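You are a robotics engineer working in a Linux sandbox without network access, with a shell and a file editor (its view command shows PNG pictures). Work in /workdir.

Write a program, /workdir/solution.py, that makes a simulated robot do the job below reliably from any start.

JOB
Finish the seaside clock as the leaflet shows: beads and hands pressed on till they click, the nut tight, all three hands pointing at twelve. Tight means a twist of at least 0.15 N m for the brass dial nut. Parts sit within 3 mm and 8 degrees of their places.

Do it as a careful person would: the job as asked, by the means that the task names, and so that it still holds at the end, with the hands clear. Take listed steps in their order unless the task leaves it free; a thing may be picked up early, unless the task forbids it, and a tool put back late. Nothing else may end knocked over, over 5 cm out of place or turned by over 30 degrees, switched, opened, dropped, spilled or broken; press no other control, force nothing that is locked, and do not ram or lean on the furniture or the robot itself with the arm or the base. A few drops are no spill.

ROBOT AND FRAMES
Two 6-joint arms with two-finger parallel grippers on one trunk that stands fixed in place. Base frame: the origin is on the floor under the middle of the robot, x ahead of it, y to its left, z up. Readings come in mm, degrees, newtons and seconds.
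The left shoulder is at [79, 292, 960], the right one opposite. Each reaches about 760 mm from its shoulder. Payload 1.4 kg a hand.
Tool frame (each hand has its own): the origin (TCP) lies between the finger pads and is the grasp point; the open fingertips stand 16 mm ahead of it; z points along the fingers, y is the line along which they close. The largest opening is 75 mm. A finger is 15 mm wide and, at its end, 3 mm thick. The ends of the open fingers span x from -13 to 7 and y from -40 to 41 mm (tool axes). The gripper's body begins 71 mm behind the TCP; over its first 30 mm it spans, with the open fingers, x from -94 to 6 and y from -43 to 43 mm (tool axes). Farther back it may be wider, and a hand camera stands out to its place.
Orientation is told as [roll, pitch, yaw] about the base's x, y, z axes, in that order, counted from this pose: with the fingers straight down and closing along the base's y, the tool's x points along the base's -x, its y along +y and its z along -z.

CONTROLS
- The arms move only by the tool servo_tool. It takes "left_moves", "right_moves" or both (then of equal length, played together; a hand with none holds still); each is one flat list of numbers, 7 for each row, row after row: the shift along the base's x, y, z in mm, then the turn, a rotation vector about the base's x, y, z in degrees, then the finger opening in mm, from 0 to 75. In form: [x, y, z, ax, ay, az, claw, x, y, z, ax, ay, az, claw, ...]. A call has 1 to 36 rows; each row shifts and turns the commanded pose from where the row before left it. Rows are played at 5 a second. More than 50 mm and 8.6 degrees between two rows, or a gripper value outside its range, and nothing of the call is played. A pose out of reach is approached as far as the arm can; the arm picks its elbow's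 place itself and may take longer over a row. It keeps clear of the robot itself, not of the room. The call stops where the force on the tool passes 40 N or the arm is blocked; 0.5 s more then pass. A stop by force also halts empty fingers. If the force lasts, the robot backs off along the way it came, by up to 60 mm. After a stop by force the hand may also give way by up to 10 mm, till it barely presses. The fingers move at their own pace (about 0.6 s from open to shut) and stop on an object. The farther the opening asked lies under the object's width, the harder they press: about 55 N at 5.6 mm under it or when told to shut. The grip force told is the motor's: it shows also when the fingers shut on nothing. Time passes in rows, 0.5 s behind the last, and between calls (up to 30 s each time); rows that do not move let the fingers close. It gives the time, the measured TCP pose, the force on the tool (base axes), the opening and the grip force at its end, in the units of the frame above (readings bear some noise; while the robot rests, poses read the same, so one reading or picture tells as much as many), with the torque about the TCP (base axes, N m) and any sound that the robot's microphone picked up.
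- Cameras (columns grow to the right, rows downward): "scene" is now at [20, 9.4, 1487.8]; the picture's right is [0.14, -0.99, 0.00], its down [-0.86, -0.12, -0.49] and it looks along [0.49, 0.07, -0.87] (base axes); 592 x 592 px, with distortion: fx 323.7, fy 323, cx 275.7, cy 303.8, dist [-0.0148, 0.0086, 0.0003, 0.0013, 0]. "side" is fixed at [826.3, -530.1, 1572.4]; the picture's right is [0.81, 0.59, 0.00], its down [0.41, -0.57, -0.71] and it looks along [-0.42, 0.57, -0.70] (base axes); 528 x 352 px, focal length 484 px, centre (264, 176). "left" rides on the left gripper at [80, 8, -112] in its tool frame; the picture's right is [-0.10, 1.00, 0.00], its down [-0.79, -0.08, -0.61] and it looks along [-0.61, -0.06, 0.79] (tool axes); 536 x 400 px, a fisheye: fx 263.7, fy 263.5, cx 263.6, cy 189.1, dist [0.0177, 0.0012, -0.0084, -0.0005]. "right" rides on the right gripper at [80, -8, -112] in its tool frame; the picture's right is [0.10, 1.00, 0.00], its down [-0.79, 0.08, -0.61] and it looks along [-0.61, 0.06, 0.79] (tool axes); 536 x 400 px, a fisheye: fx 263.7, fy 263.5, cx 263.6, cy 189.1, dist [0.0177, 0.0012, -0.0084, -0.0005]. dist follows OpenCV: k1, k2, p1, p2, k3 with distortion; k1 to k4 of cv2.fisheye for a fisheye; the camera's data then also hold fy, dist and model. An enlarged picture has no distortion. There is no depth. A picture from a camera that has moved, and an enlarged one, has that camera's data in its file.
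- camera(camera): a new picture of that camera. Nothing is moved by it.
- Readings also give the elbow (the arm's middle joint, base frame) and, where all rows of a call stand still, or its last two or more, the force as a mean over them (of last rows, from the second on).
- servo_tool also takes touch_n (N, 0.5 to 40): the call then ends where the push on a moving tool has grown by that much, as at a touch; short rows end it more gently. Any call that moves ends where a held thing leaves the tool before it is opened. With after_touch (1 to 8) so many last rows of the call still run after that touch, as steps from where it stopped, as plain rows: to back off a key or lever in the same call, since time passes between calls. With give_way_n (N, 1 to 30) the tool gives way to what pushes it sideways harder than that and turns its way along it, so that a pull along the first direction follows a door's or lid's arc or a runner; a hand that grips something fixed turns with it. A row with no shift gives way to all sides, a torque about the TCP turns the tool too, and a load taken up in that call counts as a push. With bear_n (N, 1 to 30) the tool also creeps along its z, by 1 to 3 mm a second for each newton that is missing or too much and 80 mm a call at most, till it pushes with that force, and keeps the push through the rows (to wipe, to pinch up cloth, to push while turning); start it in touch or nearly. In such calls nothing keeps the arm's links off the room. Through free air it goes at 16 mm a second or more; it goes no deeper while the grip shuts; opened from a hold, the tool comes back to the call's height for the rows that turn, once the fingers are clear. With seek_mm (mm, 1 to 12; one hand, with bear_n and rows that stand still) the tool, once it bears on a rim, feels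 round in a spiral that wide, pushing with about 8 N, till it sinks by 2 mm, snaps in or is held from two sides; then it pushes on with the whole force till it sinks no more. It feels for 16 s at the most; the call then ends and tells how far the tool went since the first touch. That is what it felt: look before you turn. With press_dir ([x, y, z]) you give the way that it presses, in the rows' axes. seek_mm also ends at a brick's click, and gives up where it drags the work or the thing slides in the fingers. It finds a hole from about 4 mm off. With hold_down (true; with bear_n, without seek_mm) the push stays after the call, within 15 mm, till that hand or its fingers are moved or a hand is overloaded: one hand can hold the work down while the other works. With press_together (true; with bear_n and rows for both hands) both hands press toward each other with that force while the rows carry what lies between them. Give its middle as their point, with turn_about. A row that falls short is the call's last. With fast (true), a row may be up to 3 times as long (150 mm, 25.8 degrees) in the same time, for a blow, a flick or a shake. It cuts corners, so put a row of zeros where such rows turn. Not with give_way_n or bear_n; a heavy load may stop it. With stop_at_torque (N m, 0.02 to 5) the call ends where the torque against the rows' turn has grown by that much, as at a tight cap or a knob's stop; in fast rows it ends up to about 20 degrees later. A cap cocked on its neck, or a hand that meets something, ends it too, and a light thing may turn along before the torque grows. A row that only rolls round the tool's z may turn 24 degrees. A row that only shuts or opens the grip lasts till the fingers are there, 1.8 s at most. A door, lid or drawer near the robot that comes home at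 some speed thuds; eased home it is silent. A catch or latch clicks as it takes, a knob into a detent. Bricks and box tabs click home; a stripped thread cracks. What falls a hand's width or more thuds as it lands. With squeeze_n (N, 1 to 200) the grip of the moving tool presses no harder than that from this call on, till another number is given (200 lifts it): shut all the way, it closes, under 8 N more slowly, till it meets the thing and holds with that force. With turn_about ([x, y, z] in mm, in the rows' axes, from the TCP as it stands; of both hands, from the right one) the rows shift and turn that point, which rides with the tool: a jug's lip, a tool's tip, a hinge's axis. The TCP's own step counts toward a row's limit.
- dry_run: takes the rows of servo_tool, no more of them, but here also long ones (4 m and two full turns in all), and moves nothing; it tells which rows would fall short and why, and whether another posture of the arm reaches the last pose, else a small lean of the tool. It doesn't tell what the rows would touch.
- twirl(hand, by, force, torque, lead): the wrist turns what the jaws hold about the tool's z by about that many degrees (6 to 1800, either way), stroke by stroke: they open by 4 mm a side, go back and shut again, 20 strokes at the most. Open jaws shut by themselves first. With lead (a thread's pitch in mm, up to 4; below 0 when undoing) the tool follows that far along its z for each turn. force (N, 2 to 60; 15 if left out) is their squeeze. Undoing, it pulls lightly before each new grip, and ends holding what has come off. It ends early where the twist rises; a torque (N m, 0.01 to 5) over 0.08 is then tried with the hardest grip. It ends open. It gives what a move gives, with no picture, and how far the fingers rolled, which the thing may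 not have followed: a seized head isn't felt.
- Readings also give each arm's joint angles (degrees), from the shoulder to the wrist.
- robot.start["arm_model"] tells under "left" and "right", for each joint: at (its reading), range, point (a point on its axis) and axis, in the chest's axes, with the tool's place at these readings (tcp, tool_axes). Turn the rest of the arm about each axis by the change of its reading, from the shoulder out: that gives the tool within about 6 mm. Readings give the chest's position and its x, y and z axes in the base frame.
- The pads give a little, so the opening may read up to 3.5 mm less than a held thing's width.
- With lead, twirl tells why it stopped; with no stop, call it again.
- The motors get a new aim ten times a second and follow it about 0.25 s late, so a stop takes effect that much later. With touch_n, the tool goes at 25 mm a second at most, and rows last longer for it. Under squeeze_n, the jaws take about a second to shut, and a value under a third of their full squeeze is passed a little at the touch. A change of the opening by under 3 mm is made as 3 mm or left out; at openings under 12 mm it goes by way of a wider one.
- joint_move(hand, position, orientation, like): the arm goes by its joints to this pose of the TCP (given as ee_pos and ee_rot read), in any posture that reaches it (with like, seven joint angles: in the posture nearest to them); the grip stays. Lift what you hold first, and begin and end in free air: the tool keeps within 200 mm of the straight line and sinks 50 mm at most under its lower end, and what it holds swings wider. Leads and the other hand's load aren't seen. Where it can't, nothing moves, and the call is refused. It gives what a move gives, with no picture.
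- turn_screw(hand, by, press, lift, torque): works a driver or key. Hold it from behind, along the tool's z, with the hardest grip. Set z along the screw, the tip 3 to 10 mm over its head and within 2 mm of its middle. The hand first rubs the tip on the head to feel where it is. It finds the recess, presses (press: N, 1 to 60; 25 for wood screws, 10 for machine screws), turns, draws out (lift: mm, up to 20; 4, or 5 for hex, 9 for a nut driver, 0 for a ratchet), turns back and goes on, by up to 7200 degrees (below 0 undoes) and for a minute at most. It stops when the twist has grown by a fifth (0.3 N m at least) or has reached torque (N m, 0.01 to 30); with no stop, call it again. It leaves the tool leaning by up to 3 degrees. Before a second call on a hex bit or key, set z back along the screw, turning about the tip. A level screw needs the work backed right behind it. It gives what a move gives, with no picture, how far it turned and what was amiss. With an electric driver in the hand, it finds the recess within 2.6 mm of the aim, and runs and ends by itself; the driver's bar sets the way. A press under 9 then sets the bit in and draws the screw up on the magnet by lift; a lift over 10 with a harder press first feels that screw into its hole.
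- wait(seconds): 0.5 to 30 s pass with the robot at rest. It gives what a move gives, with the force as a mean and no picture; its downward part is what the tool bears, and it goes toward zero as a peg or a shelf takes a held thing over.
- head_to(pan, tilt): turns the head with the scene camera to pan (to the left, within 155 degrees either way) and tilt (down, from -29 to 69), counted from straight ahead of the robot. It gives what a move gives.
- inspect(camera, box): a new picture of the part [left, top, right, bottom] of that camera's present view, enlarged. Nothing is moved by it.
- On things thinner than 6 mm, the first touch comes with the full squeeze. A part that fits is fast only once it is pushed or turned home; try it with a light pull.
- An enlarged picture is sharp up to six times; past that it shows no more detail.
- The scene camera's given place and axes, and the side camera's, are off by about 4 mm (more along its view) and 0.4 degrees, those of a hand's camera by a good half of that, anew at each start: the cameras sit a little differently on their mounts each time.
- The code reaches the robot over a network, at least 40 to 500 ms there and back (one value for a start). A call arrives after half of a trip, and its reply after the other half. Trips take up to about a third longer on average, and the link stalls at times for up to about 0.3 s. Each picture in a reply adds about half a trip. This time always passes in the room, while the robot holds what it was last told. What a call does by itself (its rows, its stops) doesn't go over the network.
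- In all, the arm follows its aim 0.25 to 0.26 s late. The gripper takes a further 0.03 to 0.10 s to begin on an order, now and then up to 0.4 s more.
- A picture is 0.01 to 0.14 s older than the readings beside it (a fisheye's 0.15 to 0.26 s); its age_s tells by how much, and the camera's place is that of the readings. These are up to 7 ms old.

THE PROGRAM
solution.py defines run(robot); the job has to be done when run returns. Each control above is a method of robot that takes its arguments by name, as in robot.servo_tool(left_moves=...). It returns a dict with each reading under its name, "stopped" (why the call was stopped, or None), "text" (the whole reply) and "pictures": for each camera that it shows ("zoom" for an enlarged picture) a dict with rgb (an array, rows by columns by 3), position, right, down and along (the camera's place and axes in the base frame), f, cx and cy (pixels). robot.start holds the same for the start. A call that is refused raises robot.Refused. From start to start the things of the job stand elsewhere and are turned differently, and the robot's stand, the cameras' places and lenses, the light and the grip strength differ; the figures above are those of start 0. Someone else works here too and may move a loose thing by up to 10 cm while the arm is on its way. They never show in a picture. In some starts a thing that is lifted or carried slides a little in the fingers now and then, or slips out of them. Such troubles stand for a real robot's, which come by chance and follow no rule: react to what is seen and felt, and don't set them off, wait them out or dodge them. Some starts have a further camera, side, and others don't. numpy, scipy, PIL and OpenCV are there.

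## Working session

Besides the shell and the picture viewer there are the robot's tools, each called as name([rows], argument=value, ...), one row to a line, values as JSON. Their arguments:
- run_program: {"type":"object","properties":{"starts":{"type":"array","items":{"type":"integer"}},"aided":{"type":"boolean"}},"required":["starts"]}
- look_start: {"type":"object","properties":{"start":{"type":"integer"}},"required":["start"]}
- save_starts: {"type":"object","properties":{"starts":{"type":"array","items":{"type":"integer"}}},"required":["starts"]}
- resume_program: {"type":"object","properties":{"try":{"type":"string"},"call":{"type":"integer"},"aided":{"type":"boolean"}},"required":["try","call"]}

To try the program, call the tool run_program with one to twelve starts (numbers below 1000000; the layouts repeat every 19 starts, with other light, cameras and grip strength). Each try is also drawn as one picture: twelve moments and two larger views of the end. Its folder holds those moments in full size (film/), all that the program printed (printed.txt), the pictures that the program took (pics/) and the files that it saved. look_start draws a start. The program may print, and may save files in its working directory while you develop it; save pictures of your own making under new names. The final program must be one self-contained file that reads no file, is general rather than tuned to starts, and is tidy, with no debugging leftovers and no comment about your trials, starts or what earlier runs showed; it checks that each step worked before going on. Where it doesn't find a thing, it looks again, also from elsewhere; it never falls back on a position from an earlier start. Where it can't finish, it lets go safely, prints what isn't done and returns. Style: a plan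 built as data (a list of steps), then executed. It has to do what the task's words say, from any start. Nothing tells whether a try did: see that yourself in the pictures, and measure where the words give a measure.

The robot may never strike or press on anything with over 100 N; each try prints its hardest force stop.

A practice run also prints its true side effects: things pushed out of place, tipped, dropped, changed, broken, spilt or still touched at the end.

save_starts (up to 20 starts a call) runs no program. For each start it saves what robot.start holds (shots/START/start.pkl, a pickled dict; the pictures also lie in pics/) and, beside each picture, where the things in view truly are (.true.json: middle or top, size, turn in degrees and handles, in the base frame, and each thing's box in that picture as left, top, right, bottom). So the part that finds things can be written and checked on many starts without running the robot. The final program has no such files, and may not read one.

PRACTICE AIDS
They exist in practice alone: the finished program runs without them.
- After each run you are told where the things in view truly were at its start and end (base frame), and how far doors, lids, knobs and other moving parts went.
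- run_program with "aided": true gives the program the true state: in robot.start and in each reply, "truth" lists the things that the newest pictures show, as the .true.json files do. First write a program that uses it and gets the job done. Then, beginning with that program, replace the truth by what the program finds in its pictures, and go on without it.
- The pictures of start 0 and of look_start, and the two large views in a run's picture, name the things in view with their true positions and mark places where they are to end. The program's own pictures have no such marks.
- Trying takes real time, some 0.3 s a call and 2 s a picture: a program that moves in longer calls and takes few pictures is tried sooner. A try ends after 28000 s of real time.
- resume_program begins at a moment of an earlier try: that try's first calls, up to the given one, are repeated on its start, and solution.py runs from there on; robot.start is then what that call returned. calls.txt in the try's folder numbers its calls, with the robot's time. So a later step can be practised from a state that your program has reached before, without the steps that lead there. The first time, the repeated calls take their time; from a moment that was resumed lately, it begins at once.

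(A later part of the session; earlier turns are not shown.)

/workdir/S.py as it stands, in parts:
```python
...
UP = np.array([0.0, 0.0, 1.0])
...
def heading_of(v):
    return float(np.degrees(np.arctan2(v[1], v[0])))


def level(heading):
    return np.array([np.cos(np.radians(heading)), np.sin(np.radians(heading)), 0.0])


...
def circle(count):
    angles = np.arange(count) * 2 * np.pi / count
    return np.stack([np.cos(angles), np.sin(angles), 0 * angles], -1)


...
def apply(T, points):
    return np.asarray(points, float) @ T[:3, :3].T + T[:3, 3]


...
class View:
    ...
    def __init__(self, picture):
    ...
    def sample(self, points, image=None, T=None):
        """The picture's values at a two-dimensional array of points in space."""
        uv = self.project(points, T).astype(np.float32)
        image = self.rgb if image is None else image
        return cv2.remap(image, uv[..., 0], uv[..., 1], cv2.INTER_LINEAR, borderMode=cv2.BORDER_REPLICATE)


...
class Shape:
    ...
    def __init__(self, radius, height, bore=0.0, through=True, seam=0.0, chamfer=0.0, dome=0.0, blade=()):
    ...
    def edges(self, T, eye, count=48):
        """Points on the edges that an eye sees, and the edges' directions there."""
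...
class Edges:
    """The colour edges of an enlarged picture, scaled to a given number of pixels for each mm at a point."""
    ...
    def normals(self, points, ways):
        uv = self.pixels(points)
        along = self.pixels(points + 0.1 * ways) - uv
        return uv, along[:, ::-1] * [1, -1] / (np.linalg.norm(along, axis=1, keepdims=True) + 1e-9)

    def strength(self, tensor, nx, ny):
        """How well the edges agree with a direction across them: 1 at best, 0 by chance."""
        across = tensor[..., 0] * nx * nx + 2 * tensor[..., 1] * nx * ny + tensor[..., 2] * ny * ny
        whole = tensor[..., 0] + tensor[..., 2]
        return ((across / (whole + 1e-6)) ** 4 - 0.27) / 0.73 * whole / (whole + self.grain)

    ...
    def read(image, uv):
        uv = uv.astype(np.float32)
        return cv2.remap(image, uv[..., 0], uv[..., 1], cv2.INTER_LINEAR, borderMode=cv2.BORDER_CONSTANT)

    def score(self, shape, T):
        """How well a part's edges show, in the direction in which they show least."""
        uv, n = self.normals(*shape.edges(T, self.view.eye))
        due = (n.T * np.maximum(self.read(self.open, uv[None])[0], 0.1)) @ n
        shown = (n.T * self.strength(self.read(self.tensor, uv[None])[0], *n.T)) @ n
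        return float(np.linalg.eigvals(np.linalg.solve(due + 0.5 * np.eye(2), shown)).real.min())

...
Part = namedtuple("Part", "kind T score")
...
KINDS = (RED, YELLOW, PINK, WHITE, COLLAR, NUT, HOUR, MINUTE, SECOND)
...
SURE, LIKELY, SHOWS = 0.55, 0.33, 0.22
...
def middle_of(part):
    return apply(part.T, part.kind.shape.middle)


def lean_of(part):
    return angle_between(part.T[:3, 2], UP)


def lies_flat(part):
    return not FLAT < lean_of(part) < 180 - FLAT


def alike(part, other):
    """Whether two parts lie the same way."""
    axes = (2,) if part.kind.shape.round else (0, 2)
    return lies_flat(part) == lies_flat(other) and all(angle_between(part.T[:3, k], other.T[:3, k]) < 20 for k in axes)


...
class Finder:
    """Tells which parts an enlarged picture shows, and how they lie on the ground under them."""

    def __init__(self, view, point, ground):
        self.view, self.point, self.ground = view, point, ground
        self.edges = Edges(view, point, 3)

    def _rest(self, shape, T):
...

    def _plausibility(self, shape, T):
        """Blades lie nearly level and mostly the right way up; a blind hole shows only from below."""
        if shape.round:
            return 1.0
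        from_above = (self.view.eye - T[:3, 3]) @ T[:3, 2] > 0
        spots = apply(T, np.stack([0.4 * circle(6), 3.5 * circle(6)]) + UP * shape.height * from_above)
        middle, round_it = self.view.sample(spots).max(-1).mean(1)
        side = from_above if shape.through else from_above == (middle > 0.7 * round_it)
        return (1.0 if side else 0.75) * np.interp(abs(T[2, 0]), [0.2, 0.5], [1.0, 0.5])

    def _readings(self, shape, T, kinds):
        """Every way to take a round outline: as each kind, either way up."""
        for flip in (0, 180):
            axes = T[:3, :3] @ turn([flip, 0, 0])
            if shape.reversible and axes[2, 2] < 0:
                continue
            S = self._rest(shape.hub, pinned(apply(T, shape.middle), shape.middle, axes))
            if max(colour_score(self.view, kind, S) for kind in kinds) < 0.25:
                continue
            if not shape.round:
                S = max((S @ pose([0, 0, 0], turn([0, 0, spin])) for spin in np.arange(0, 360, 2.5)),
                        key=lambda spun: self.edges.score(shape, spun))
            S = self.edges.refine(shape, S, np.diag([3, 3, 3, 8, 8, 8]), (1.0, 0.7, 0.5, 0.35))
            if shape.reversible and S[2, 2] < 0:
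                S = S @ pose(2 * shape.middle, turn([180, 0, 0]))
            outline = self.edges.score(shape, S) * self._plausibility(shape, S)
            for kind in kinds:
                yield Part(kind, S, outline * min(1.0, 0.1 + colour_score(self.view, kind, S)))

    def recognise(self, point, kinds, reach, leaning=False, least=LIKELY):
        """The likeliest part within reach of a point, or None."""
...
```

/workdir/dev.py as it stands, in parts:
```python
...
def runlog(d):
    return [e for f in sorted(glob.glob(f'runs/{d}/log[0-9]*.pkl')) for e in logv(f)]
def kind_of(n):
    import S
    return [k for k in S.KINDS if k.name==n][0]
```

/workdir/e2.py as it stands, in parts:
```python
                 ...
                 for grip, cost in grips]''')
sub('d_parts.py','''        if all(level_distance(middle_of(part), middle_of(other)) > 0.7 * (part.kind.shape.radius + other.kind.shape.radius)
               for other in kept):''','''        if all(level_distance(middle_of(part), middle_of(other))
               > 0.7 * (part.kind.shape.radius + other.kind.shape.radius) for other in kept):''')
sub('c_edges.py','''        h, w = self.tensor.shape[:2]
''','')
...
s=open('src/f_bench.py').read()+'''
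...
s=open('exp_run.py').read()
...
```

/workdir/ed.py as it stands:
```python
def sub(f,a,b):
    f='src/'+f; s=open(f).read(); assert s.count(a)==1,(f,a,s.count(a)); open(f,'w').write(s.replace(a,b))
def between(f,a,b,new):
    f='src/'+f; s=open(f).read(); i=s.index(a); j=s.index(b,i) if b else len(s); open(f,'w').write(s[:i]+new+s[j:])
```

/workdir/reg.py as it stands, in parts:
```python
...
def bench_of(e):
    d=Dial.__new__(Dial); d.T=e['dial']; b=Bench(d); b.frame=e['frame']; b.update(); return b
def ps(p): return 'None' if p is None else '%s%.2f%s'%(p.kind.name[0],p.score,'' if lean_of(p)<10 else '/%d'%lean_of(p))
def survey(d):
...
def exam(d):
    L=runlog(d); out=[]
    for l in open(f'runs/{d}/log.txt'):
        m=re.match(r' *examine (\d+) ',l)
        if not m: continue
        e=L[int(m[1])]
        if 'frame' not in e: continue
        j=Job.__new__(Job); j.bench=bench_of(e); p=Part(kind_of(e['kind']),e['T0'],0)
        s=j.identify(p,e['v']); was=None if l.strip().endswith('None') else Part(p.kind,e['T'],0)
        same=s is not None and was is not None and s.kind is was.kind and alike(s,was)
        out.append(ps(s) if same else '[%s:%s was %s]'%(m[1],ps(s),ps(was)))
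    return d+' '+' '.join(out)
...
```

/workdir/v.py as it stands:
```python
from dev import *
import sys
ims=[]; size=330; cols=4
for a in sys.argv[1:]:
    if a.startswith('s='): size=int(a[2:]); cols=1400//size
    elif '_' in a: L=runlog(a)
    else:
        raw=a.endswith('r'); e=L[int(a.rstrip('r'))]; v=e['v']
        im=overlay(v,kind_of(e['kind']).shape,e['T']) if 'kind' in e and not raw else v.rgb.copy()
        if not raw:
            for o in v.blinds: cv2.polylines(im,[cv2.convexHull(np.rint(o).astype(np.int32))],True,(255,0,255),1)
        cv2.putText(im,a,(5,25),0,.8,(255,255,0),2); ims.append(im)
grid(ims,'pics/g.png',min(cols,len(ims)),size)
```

View /workdir/pics/g.png

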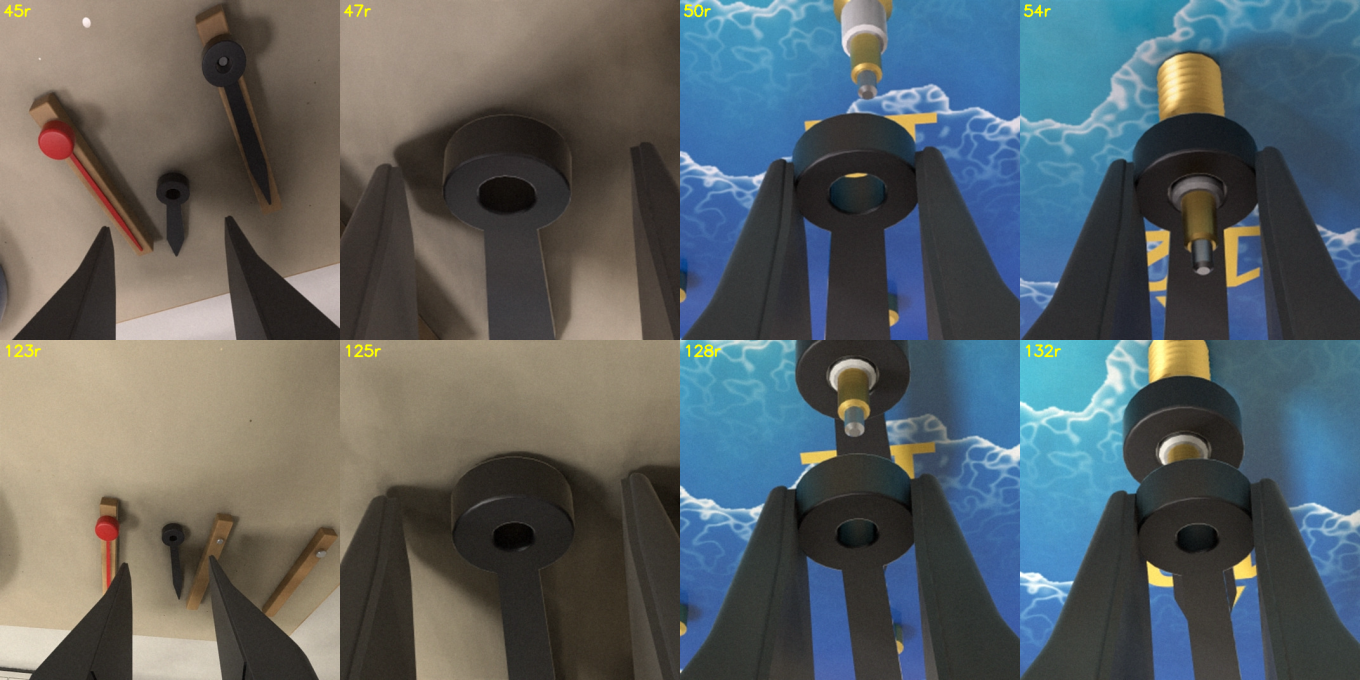

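```bash
cd /workdir && awk '/blade 129/{t=1} t' runs/022_start76/log.txt | grep -vE "press (6|9|12|16|20|24|28) " | sed -n 9,36p | cut -c1-150; cat > t12.py <<'EOF'
from dev import *
from S import *
import re
for d in sorted(glob.glob('runs/02[12]*')):
    L=runlog(d[5:]); out=[]; last=None
    for l in open(d+'/log.txt'):
        m=re.match(r' *examine (\d+) (hour|minute).*-> (hour|minute).* (\d+)\.\d? ?\]',l)
        if not m or l.startswith('  '): continue
        i=int(m[1]); o=[]
        for k in (i+1,i+2,i+3):
            e=L[k] if k<len(L) else {}
            if e.get('kind') not in('hour hand','minute hand') or 'frame' in e: break
            sh=kind_of(e['kind']).shape; T=e['T']; v=e['v']; E=Edges(v,T[:3,3],8)
            up=(v.eye-T[:3,3])@T[:3,2]>0
            ring=np.array([level(a) for a in np.linspace(-13,13,9)])
            best=-1
            for dr in np.arange(-.6,.61,.1):
                uv,n=E.normals(apply(T,ring*(sh.radius+dr)+UP*sh.height*up),np.cross(UP,ring)@T[:3,:3].T)
                best=max(best,E.strength(E.read(E.tensor,uv[None])[0],*n.T).mean())
            o.append('%.2f'%best)
        if len(o)>1: out.append('%d%s%s:%s'%(i,m[2][0],'R' if m[4]=='759' else '','/'.join(o)))
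    print(d[9:],' '.join(out))
EOF
python3 t12.py
```

```text
 press 0 [-0.8  0.9 29.9] [0.75, -0.64, 0.1]
 settle False 4 [-0.4  0.4  0.6]
 sight 133 True [-0.3  0.2 -0.9  0.1  0.1  0. ] 
 settle False 10 [ 0.2 -0.1 -0.9]
 press 3.0 [-1.  -0.2 22.1] [-0.06, 0.68, 1.14]
 sight 134 True [ 0.9  0.3  0.5  0.  -0.2 -0. ] 
  refit 135 0.39 [-0.  -0.  -0.2  0.4  0.9  0. ] tool [ 3.5 -0.3 16.8] w 13.0
 load True [-0.  -0.1  1.1] -0.4
 press 31 [-6.5  4.2 10.3] [1.51, -0.54, 30.52]
 press 0 [ 0.3  0.4 20.3] [-1.2, 1.09, 4.51]
 settle False 4 [-4.1  0.6 -1.3]
 sight 136 True [-1.3 -0.8 -0.5 -0.1  0.3 -0.1] 
 settle False 10 [-3.7  1.3 -1.7]
 press 3.0 [-3.3  1.6 24.7] [-1.32, -0.63, 6.02]
 sight 137 True [-1.1 -1.6  0.6 -0.1  0.  -0.2] 
  refit 138 0.43 [ 0.1 -0.4 -0.4  0.4  2.4  0.1] tool [ 7.3 -0.3 10.9] w 13.0
 load True [-4.6 -0.2  3.5] -1.8
 press 0 [-3.9 -0.2 25.9] [-5.24, 0.79, 1.0]
 settle False 4 [-7.6 -1.8 -2.1]
 sight 139 True [-1.5  0.9 -0.4 -0.   0.2  0.2] 
 settle False 10 [ 2.3 -1.3  2. ]
 press 3.0 [-1.4  1.2 21.5] [1.08, -0.49, 2.23]
 sight 140 False [0. 0. 0. 0. 0. 0.] 
 sight 141 False [0. 0. 0. 0. 0. 0.] 
TROUBLE carry_out the dial is not where it was | call 461 pic 141 | carry_out thread thread sight
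RECOVER call 461
 note c0.95 y0.84 r0.81 n0.79 w0.78 y0.78 w0.77 y0.77 w0.76 p0.74 p0.74 p0.73 p0.70 w0.67/179 s0.64
 PUT_DOWN call 476
start57 30hR:0.82/0.89/0.87 54mR:0.66/0.92/0.84
start58 28hR:0.89/0.90/0.94
start60 28hR:0.81/0.92/0.92 48mR:0.87/0.93/0.93
start62 28hR:0.87/0.88/0.90 48mR:0.89/0.99/0.89
start69 28hR:0.83/0.95/0.96 52mR:0.87/0.95/0.95
start75 28hR:0.89/0.94/0.94 44mR:0.84/0.95/0.93 71m:0.27/0.95 87m:0.81/0.94
start76 30hR:0.76/0.93/0.92 84h:0.89/0.97/0.96 91h:0.56/0.86/0.91 106mR:0.80/0.94/0.88 123m:-0.01/-0.03/0.03 157m:-0.05/0.03/0.03 201m:0.01/-0.01/0.01
start77 28hR:0.65/0.89/0.92 45h:-0.01/0.02/0.05 110h:0.07/0.01/0.02
start81 28hR:0.66/0.57/0.60 46h:0.87/0.24/0.40 60mR:0.86/0.21/0.59 77m:0.83/0.48/0.59
start83 118hR:0.95/0.94/0.92 136h:0.91/0.96 155h:0.57/0.97/0.97 163h:0.58/0.86/0.91 185h:0.65/0.78/0.92 199mR:0.94/0.69/0.88 216m:0.71/0.74/0.86
start86 28hR:0.81/0.91/0.89 46h:0.73/0.82/0.81 52h:0.70/0.90/0.94 66mR:0.81/0.88/0.92 83mR:0.87/0.90/0.93
start88 28hR:0.85/0.95/0.92 45hR:0.88/0.93/0.93 59mR:0.89/0.93/0.94 76m:0.75/0.87/0.91
start91 29hR:0.57/0.89/0.84 48h:0.53/0.77/0.89 62mR:0.70/0.90/0.91 96mR:0.89/0.98/0.98 117mR:0.92/0.98/0.97 139mR:0.93/0.98/0.98 161mR:0.86/0.98
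start94 28hR:0.94/0.95/0.97 45h:0.91/0.91/0.93 59mR:0.94/0.93/0.94 159m:-0.09/-0.09
```

```bash
cd /workdir && python3 v.py s=340 022_start76 135r 138 139r 140r 177r 178r 179r 180r; awk '/blade 163/{t=1} t' runs/022_start76/log.txt | grep -vE "press (6|9|12|16|20|24|28) " | awk '/TROUBLE/{exit} 1' | tail -12 | cut -c1-150
```

```text
 sight 176 False [0. 0. 0. 0. 0. 0.] 
 sight 177 True [ 2.8  4.  -0.3  0.4 -0.4  0.6] DIAL MOVED [24.   5.3  0.   0.   0.  -1.3]
 settle False 10 [-5.3  1.6 -2.2]
 press 3.0 [-5.5  1.8 26.1] [-0.23, -1.08, 8.14]
 sight 178 True [-2.3 -2.   0.7 -0.1  0.3 -0.3] 
  refit 179 0.44 [-0.3  0.5 -5.8 -2.4  1.4  0.1] tool [13.   0.3 12.3] w 13.0
 load True [-8.3  0.6 -0.2] -1.8
 press 31 [-16.2   3.5  14.6] [0.44, -1.26, 29.57]
 press 0 [-8.6  0.1 26.1] [-6.85, 1.67, 7.52]
 settle False 4 [32.9 -4.5  3.2]
 sight 180 False [0. 0. 0. 0. 0. 0.] 
 sight 181 False [0. 0. 0. 0. 0. 0.] 
```

View /workdir/pics/g.png

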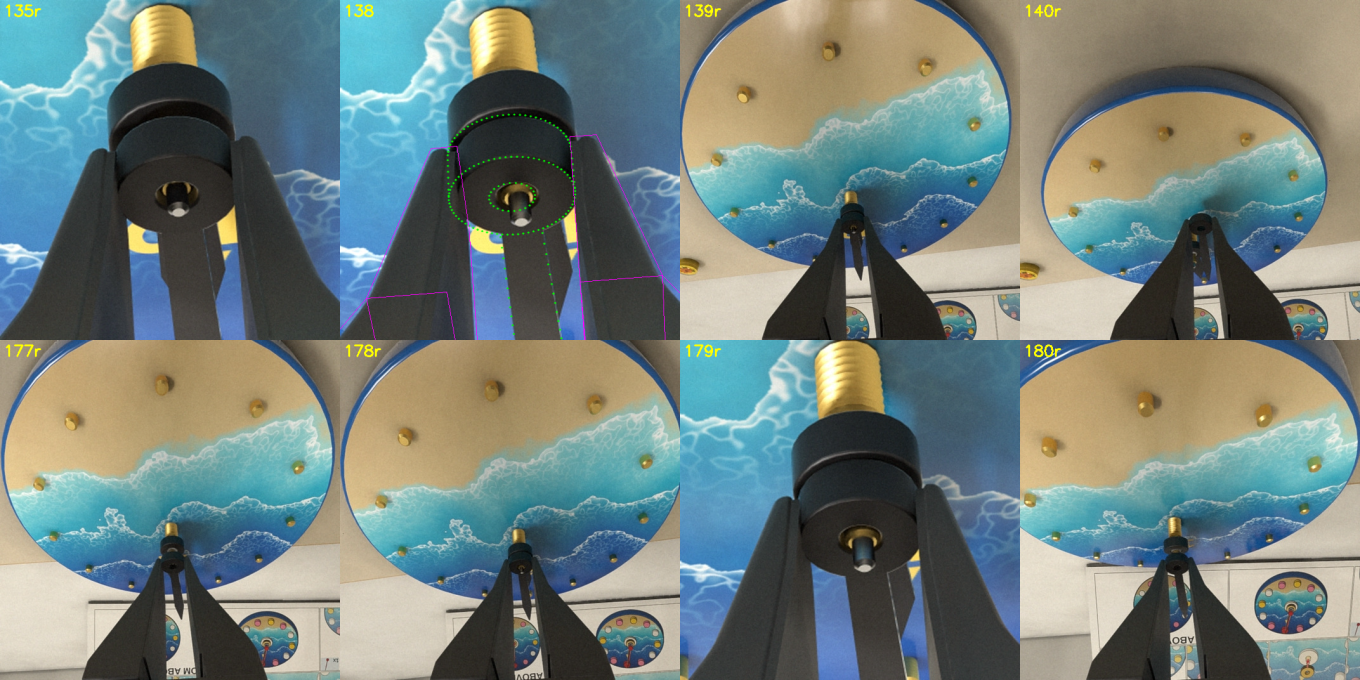

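```bash
cd /workdir && sq() { awk '{ $1=$1; print }' | sed 's/ hand//g; s/np.float64//g; s/Touch(heading=//; s/pull=array//' | cut -c1-135; }; awk '/hour hand on the arbor AGAIN/{t=1} t' runs/022_start76/log.txt | grep -E "examine|dragway" | head -14 | sq; echo;  awk '/minute hand on the arbor AGAIN/{t=1} t' runs/022_start91/log.txt | grep -E "examine|way " | head -14 | sq; echo; awk '/minute hand on the arbor AGAIN/{t=1} t' runs/022_start94/log.txt | grep -E "examine|dragway" | head -12 | sq
```

```text
dragway 0.1 (5.142139096715608), tilt=12, ([-4.3, 24.6, 0. ]))
examine 57 hour s0.51 lean31 hd1 [410.3 330. 754.8] -> hour s0.43 lean31 hd1 [409.6 331.7 754.8]
examine 59 hour s0.58 lean31 hd-0 [406. 346.5 754.8] -> hour s0.38 lean33 hd2 [408.9 331.3 754.9]
dragway 0.1 (5.373947233812662), tilt=12, ([-4.3, 24.6, 0. ]))
examine 60 hour s0.38 lean33 hd2 [408.9 331.3 754.9] -> hour s0.46 lean31 hd2 [408.4 331.4 754.7]
examine 62 hour s0.55 lean31 hd2 [406.3 346.1 754.7] -> hour s0.31 lean35 hd-167 [409.8 330.9 755.2]
dragway 0.1 (5.326999984804268), tilt=12, ([-4.3, 24.6, 0. ]))
examine 63 hour s0.31 lean35 hd-167 [409.8 330.9 755.2] -> hour s0.44 lean32 hd4 [409. 331.2 754.9]
dragway 0.1 (5.353445630176713), tilt=12, ([-4.3, 24.6, 0. ]))
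examine 64 hour s0.44 lean32 hd4 [409. 331.2 754.9] -> hour s0.45 lean32 hd4 [409.2 331.7 754.9]
examine 66 hour s0.54 lean32 hd4 [406.8 346.5 754.9] -> hour s0.35 lean37 hd-1 [410. 330.7 755.4]
dragway 0.1 (5.296307904016561), tilt=12, ([ 4.3, 24.6, 0. ]))
examine 67 hour s0.35 lean37 hd-1 [410. 330.7 755.4] -> hour s0.41 lean36 hd8 [409.6 330.8 755.3]
examine 69 hour s0.52 lean36 hd7 [412.2 345.6 755.3] -> hour s0.40 lean34 hd12 [410.5 330.6 755. ]

way NONE
dragway 0.1 (-18.35882177248324), tilt=12, ([ 4.3, -24.6, 0. ]))
examine 89 minute s0.53 lean37 hd-5 [400.2 188.9 755.1] -> minute s0.55 lean38 hd-4 [398.8 191.3 755.2]
examine 91 minute s0.58 lean38 hd-4 [402.1 176.2 755.3] -> minute s0.25 lean35 hd11 [401.5 189.7 754.9]
way NONE
dragway 0.1 (-18.16986867489287), tilt=12, ([-12.5, -21.7, 0. ]))
examine 92 minute s0.25 lean35 hd11 [401.5 189.7 754.9] -> minute s0.51 lean32 hd-22 [398.5 189.5 754.6]
way NONE
dragway 0.1 (-18.325421590801298), tilt=12, ([-12.5, -21.7, 0. ]))
examine 93 minute s0.51 lean32 hd-22 [398.5 189.5 754.6] -> minute s0.50 lean32 hd-22 [400.2 189.2 754.7]
examine 95 minute s0.63 lean32 hd-19 [392.4 176.3 754.7] -> minute s0.44 lean0 hd-27 [400.6 187.7 751. ]
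way right cost 18.7 hd 108 tilt 40 pinch 0 RELAY to left 1.3s
examine 96 minute s0.44 lean0 hd-27 [400.6 187.7 751. ] -> minute s0.44 lean0 hd-28 [405.6 180.1 759. ]
way right cost 18.7 hd 108 tilt 40 pinch 0 RELAY to left 1.3s

examine 86 minute s0.33 lean0 hd24 [507.6 326.4 751. ] -> minute s0.27 lean89 hd19 [506.9 325.8 757.8]
dragway 0.2 (3.6668134213340666), tilt=12, ([-12.5, -21.7, 0. ]))
examine 87 minute s0.27 lean89 hd19 [506.9 325.8 757.8] -> minute s0.42 lean49 hd-4 [506.3 331.5 756.1]
dragway 0.2 (3.7762665286453236), tilt=12, ([-23.5, -8.6, 0. ]))
examine 88 minute s0.42 lean49 hd-4 [506.3 331.5 756.1] -> minute s0.42 lean48 hd-5 [506.6 331.3 756. ]
examine 90 minute s0.29 lean48 hd-0 [487.3 326.6 756. ] -> None
dragway 0.1 (3.8422602559051255), tilt=12, ([-12.5, -21.7, 0. ]))
examine 120 minute s0.38 lean88 hd18 [500.3 326.7 757.7] -> minute s0.43 lean49 hd-5 [501.5 333.3 756.1]
dragway 0.2 (4.042105313379672), tilt=12, ([-19.2, -16.1, 0. ]))
examine 121 minute s0.43 lean49 hd-5 [501.5 333.3 756.1] -> minute s0.41 lean50 hd-5 [500.8 331.9 756.2]
examine 123 minute s0.29 lean50 hd-2 [485.9 322.6 756.2] -> minute s0.27 lean89 hd16 [495.2 324.1 757.8]
dragway 0.1 (3.5415644381048086), tilt=12, ([ -4.3, -24.6, 0. ]))
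```

```bash
cd /workdir && python3 v.py s=280 022_start76 57r 58 61 022_start91 90 94 97 99 100 022_start94 88r 89 90r 122 159 160 161; ls runs/022_start76/; grep -n "" runs/022_start76/calls.txt | sed -n 117,127p | cut -c1-260
```

```text
calls.txt
film
film.png
log.txt
log0.pkl
pics
printed.txt
sights.pkl
solution.py
117:117 195.6 s servo_tool
118:118 197.8 s servo_tool
119:119 199.1 s servo_tool
120:120 201.1 s servo_tool
121:121 202.7 s servo_tool
122:122 205.9 s servo_tool
123:123 207.5 s servo_tool
124:124 209.5 s servo_tool
125:125 211.4 s servo_tool
126:126 211.9 s inspect
127:127 214.2 s dry_run
```

View /workdir/pics/g.png

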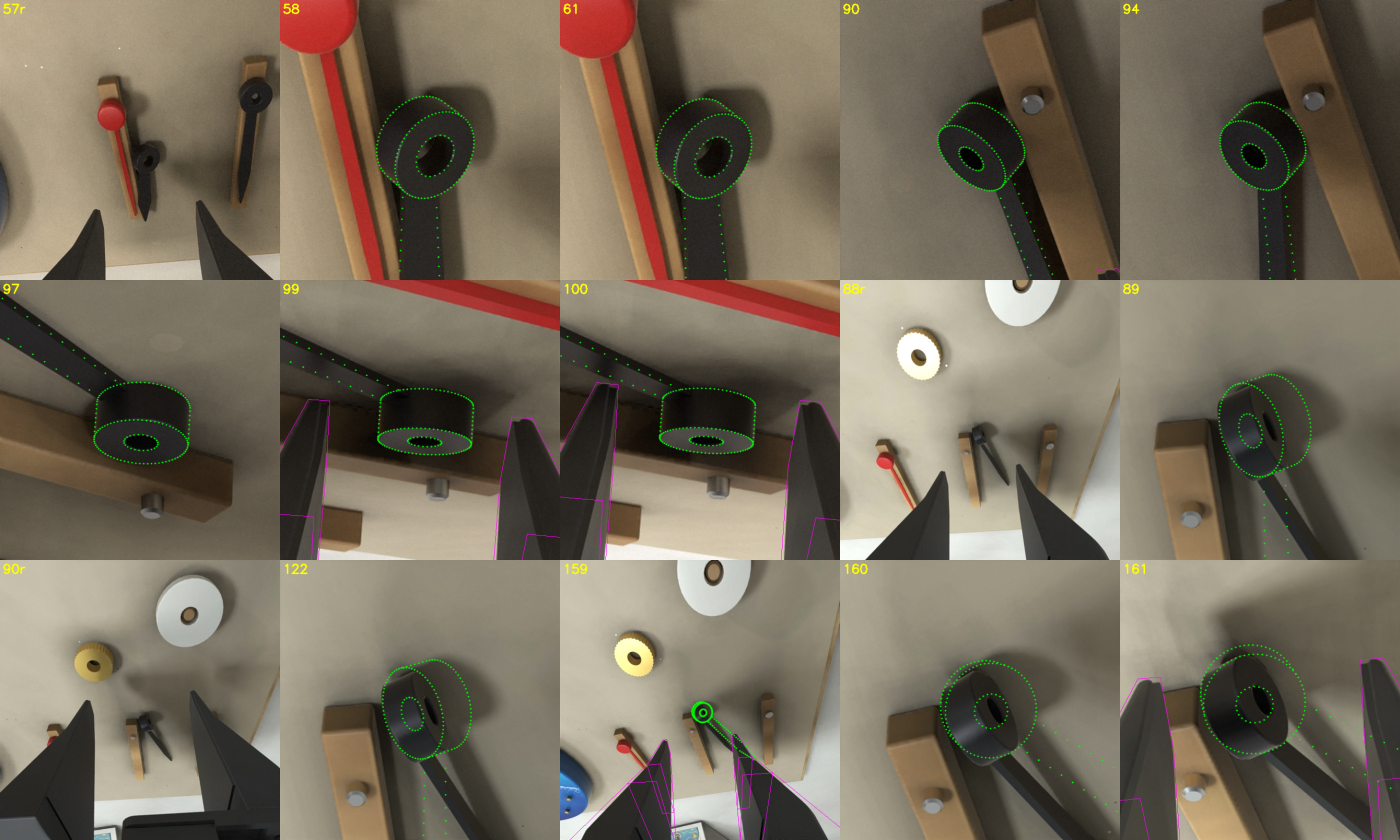

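```bash
cd /workdir && cat > e4.py <<'EOF'
from ed import *
sub('d_parts.py','''    def __init__(self, view, point, ground):
        self.view, self.point, self.ground = view, point, ground
        self.edges = Edges(view, point, 3)
''','''    def __init__(self, view, point, ground, density=3):
        self.view, self.point, self.ground = view, point, ground
        self.edges = Edges(view, point, density)
''')
between('d_parts.py','    def _plausibility','    def _readings','''    def _shows_underside(self, shape, T, z):
        """Whether a hub's face at this height is its underside: flush with the blade, or with the blind hole."""
        if not shape.through:
            spots = apply(T, np.stack([0.4 * circle(6), 3.5 * circle(6)]) + UP * z)
            middle, round_it = self.view.sample(spots).max(-1).mean(1)
            return middle < 0.7 * round_it
        arc = np.array([level(heading) for heading in range(-12, 13, 3)])
        return self.edges.density > 5 and all(
            self.edges.along(apply(T, arc * (shape.radius + more) + UP * z), np.cross(UP, arc) @ T[:3, :3].T) < 0.17
            for more in np.linspace(-0.6, 0.6, 13))

    def _plausibility(self, shape, T):
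        """A blade lies nearly level, and its hub shows the face that it should."""
        if shape.round:
            return 1.0
        from_above = (self.view.eye - T[:3, 3]) @ T[:3, 2] > 0
        wrong_face = from_above == self._shows_underside(shape, T, shape.height * from_above)
        return (0.75 if wrong_face else 1.0) * np.interp(abs(T[2, 0]), [0.2, 0.5], [1.0, 0.6])

''')
sub('c_edges.py','''    def score(self, shape, T):''','''    def along(self, points, ways):
        """How well an edge shows along a line."""
        uv, n = self.normals(points, ways)
        return self.strength(self.read(self.tensor, uv[None])[0], *n.T).mean()

    def score(self, shape, T):''')
EOF
python3 e4.py; sh build.sh; cat > t13.py <<'EOF'
from dev import *
from S import *
from reg import bench_of
import re,sys,time
from multiprocessing import Pool
def ps(p): return 'None' if p is None else '%s%.2f%s'%(p.kind.name[0],p.score,('' if lean_of(p)<6 else '/%d'%lean_of(p))+('' if p.kind.shape.round else 'h%d'%heading_of(p.T[:,0])))
def f(d):
    L=runlog(d); out=[]; t0=time.process_time(); n=0
    for l in open(f'runs/{d}/log.txt'):
        m=re.match(r' ?examine (\d+) ',l)
        if not m or int(m[1])+1>=len(L): continue
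        w,e=L[int(m[1])],L[int(m[1])+1]
        if 'frame' not in w or 'kind' not in e or 'frame' in e: continue
        p=Part(kind_of(w['kind']),w['T'],0); kinds=[k for k in KINDS if k.shape is p.kind.shape]
        F=Finder(e['v'],middle_of(p),bench_of(w).ground,float(sys.argv[1])); s=F.recognise(middle_of(p),kinds,6,least=SHOWS); n+=1
        if s is None or s.score<SURE or not lies_flat(p): s=F.recognise(middle_of(p),kinds,6,True,least=SHOWS)
        out.append(ps(s).split('h',2)[0] if 0 else ps(s) if s and s.kind is p.kind and alike(s,p) else '[%s:%s was %s]'%(m[1],ps(s),ps(p)[5:]))
    return d[:3]+d[9:]+' %.1fs '%((time.process_time()-t0)/max(n,1))+' '.join(out).replace('0.','.')
cv2.setNumThreads(0)
for r in Pool(2).imap(f,[os.path.basename(x) for a in sys.argv[2:] for x in sorted(glob.glob('runs/'+a+'*'))]): print(r)
EOF
python3 t13.py 6 021 022
```

```text
02157 0.1s h.76h7 m.75h8 s.65h2
02158 0.1s h.82h5
02160 0.1s h.75h-10 m.70h-10 s.57h-4
02162 0.1s h.76h0 m.75h0 s.65h0
02169 0.1s h.81h9 m.77h9 s.68h15
02175 0.5s h.54h4 m.51h4 [71:m.55/141h13 was /40h13] m.58/40h17
02276 0.4s h.74h8 h.63/32h1 h.59/32h2 h.56/33h4 h.59/36h7 h.59/35h12 h.56/35h15 h.53/35h18 h.55/37h-162 [84:h.34h-153 was h46] h.68h0 m.70h8 [123:m.69/173h22 was h22] [157:m.61/172h25 was h25] [201:m.66/174h7 was h7]
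02277 0.1s h.78h5 [45:h.72/171h-16 was h-16] [110:h.62/172h4 was h3]
02281 0.2s h.81h0 h.60h0 m.77h0 [77:m.59h-88 was h-1] s.64h0 s.44h-4
02283 0.1s h.85h-8 h.74h-7 h.72h3 [155:h.57h-28 was h1] h.77h-68 h.71h-21 m.84h-7 m.59h-8 s.72h-7
02286 0.1s h.74h0 h.55h0 h.69h3 m.73h0 m.72h0 s.58h-6
02288 0.2s h.77h9 h.79h7 m.76h9 m.59h20 s.75h9 [124:s.44h10 was h-146] [156:s.44h6 was h-146]
02291 0.2s h.74h-3 h.72h-3 m.75h-3 m.66/39h-5 m.70/33h-22 m.62h-29 m.53h-25 m.57h-29 m.50h-24 [139:m.64h3 was h-27] [158:m.57/177h-24 was h-25] [161:m.65h3 was h-26] s.64h-3 s.60/175h-23 s.72h113
02294 0.4s h.80h4 h.62h3 m.83h4 [88:m.47/88h25 was /48h-4] [121:m.41/90h23 was /49h-4] [127:m.25/90h23 was /12h37] [143:m.40/89h25 was /52h-4] [147:m.23/128h-8 was /50h-4] [159:m.40/89h21 was /33h36] [177:m.33/83h19 was /91h20] m.72/61h8
```

```bash
cd /workdir && ls && wc -l src/*.py && cat build.sh && cat exp_run.py exp_hands.py && cat sm.sh
```

```text
S.py
armdata.pkl
base0.py
build.sh
cal0.pkl
cal15.pkl
cal4.pkl
col.pkl
dev.py
e1.py
e2.py
e3.py
e4.py
ed.py
exp2.py
exp_drop.py
exp_hands.py
exp_run.py
lint.py
o1.txt
o2.txt
pics
reg.py
runs
sheet.py
shots
sm.sh
solution.py
src
src_018
src_020
start0
t1.py
t10.py
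t11.py
t12.py
t13.py
t14.py
t2.py
t3.py
t4.py
t5.py
t6.py
t7.py
t8.py
t9.py
v.py
  162 src/a_geom.py
   58 src/b_view.py
  158 src/c_edges.py
  185 src/d_dial.py
  170 src/d_parts.py
  338 src/e_arm.py
  143 src/f_bench.py
  222 src/g_plan.py
  518 src/h_job.py
   58 src/x_exp.py
 2012 total
cat src/[a-h]_*.py > S.py; cat S.py src/x_exp.py ${1:-exp_run.py} > solution.py; python3 -c "import ast;ast.parse(open('solution.py').read())"

def _logged(name):
    f=getattr(Job,name)
    def g(j,*a):
        J[0]=j
        if name=='carry_out': j.step=a[0]; say('=====',a[0],'AGAIN' if a[1] else '','call',NC[0],'t',j.link.readings['time_s'])
        try: return f(j,*a)
        except Trouble as e:
            say('TROUBLE',name,str(e)[:150],'| call',NC[0],'pic',len(LOG)-1,'|',' '.join(x.name for x in traceback.extract_tb(e.__traceback__) if x.name!='g')); raise
    setattr(Job,name,g)
for n in ('prepare','carry_out','recover'): _logged(n)
def _off(r,b,j,p,span):
    if not p.kind.shape.round:
        LOG[-1].update(kind=p.kind.name,T=r.T,T0=p.T,dial=j.dial.T); say('blade',len(LOG)-1,'held' if j.load else 'FINAL','off12 %.1f'%wrap(heading_of(r.T[:,0])-j.dial.heading),'in tool %.1f'%np.degrees(np.arcsin(as_held(r,j.arm.tool).T[1,0])),'change',difference(r.T,p.T)[3:])
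hook(Job,'with_blade',_off)
hook(Job,'check_load',lambda r,b,j:say('load',r,difference(inverse(j.dial.T)@j.carried.T,j.step.pose)[:3],'' if j.load.kind.shape.round else '%.1f'%wrap(heading_of(j.carried.T[:,0])-j.dial.heading)))
hook(None,'way_to_rest',lambda r,b,a,be,l,t:say('rest %.1f'%r.cost,r.grip and 'hd %.0f tilt %d lean %.0f'%(*r.grip[:2],angle_between(r.grip.axes@l.T[:3,2],UP)),r.goal))
hook(None,'way_to_drag',lambda r,b,*a:say('dragway %.1f'%r.cost,r.grip))
hook(Job,'stroke',lambda r,b,*a:say('twist',r) if r else 0)
_run=run
def run(robot):
  try: _run(robot)
  except Exception: say(traceback.format_exc()); print('CRASH',traceback.format_exc()[-200:])
  finally: say('END call',NC[0],'cpu %.0f'%time.process_time()); dump()
PLAN[:]=PLAN[14:]; CAP[0]=700; SHARE=0.7; NDROP=1; ATTEMPTS=5
# summary of logs: sm.sh RUN [pattern]
for d in runs/$1*; do echo "--- $d"; grep -E "${2:-=====|TROUBLE|blade|INJECT|GAVE|DRAG|^ *rest|DIAL MOVED|STOPPED|END|Error|^ *find}" $d/log.txt | sed -e 's/=====//; s/ the / /g; s/ on arbor//; s/carry_out//g; s/change.*//; s/ hand//' | awk '{ $1=$1; print }' | cut -c1-${3:-110} | tr '\n' ';' | cut -c1-${4:-2500}; echo; done
```

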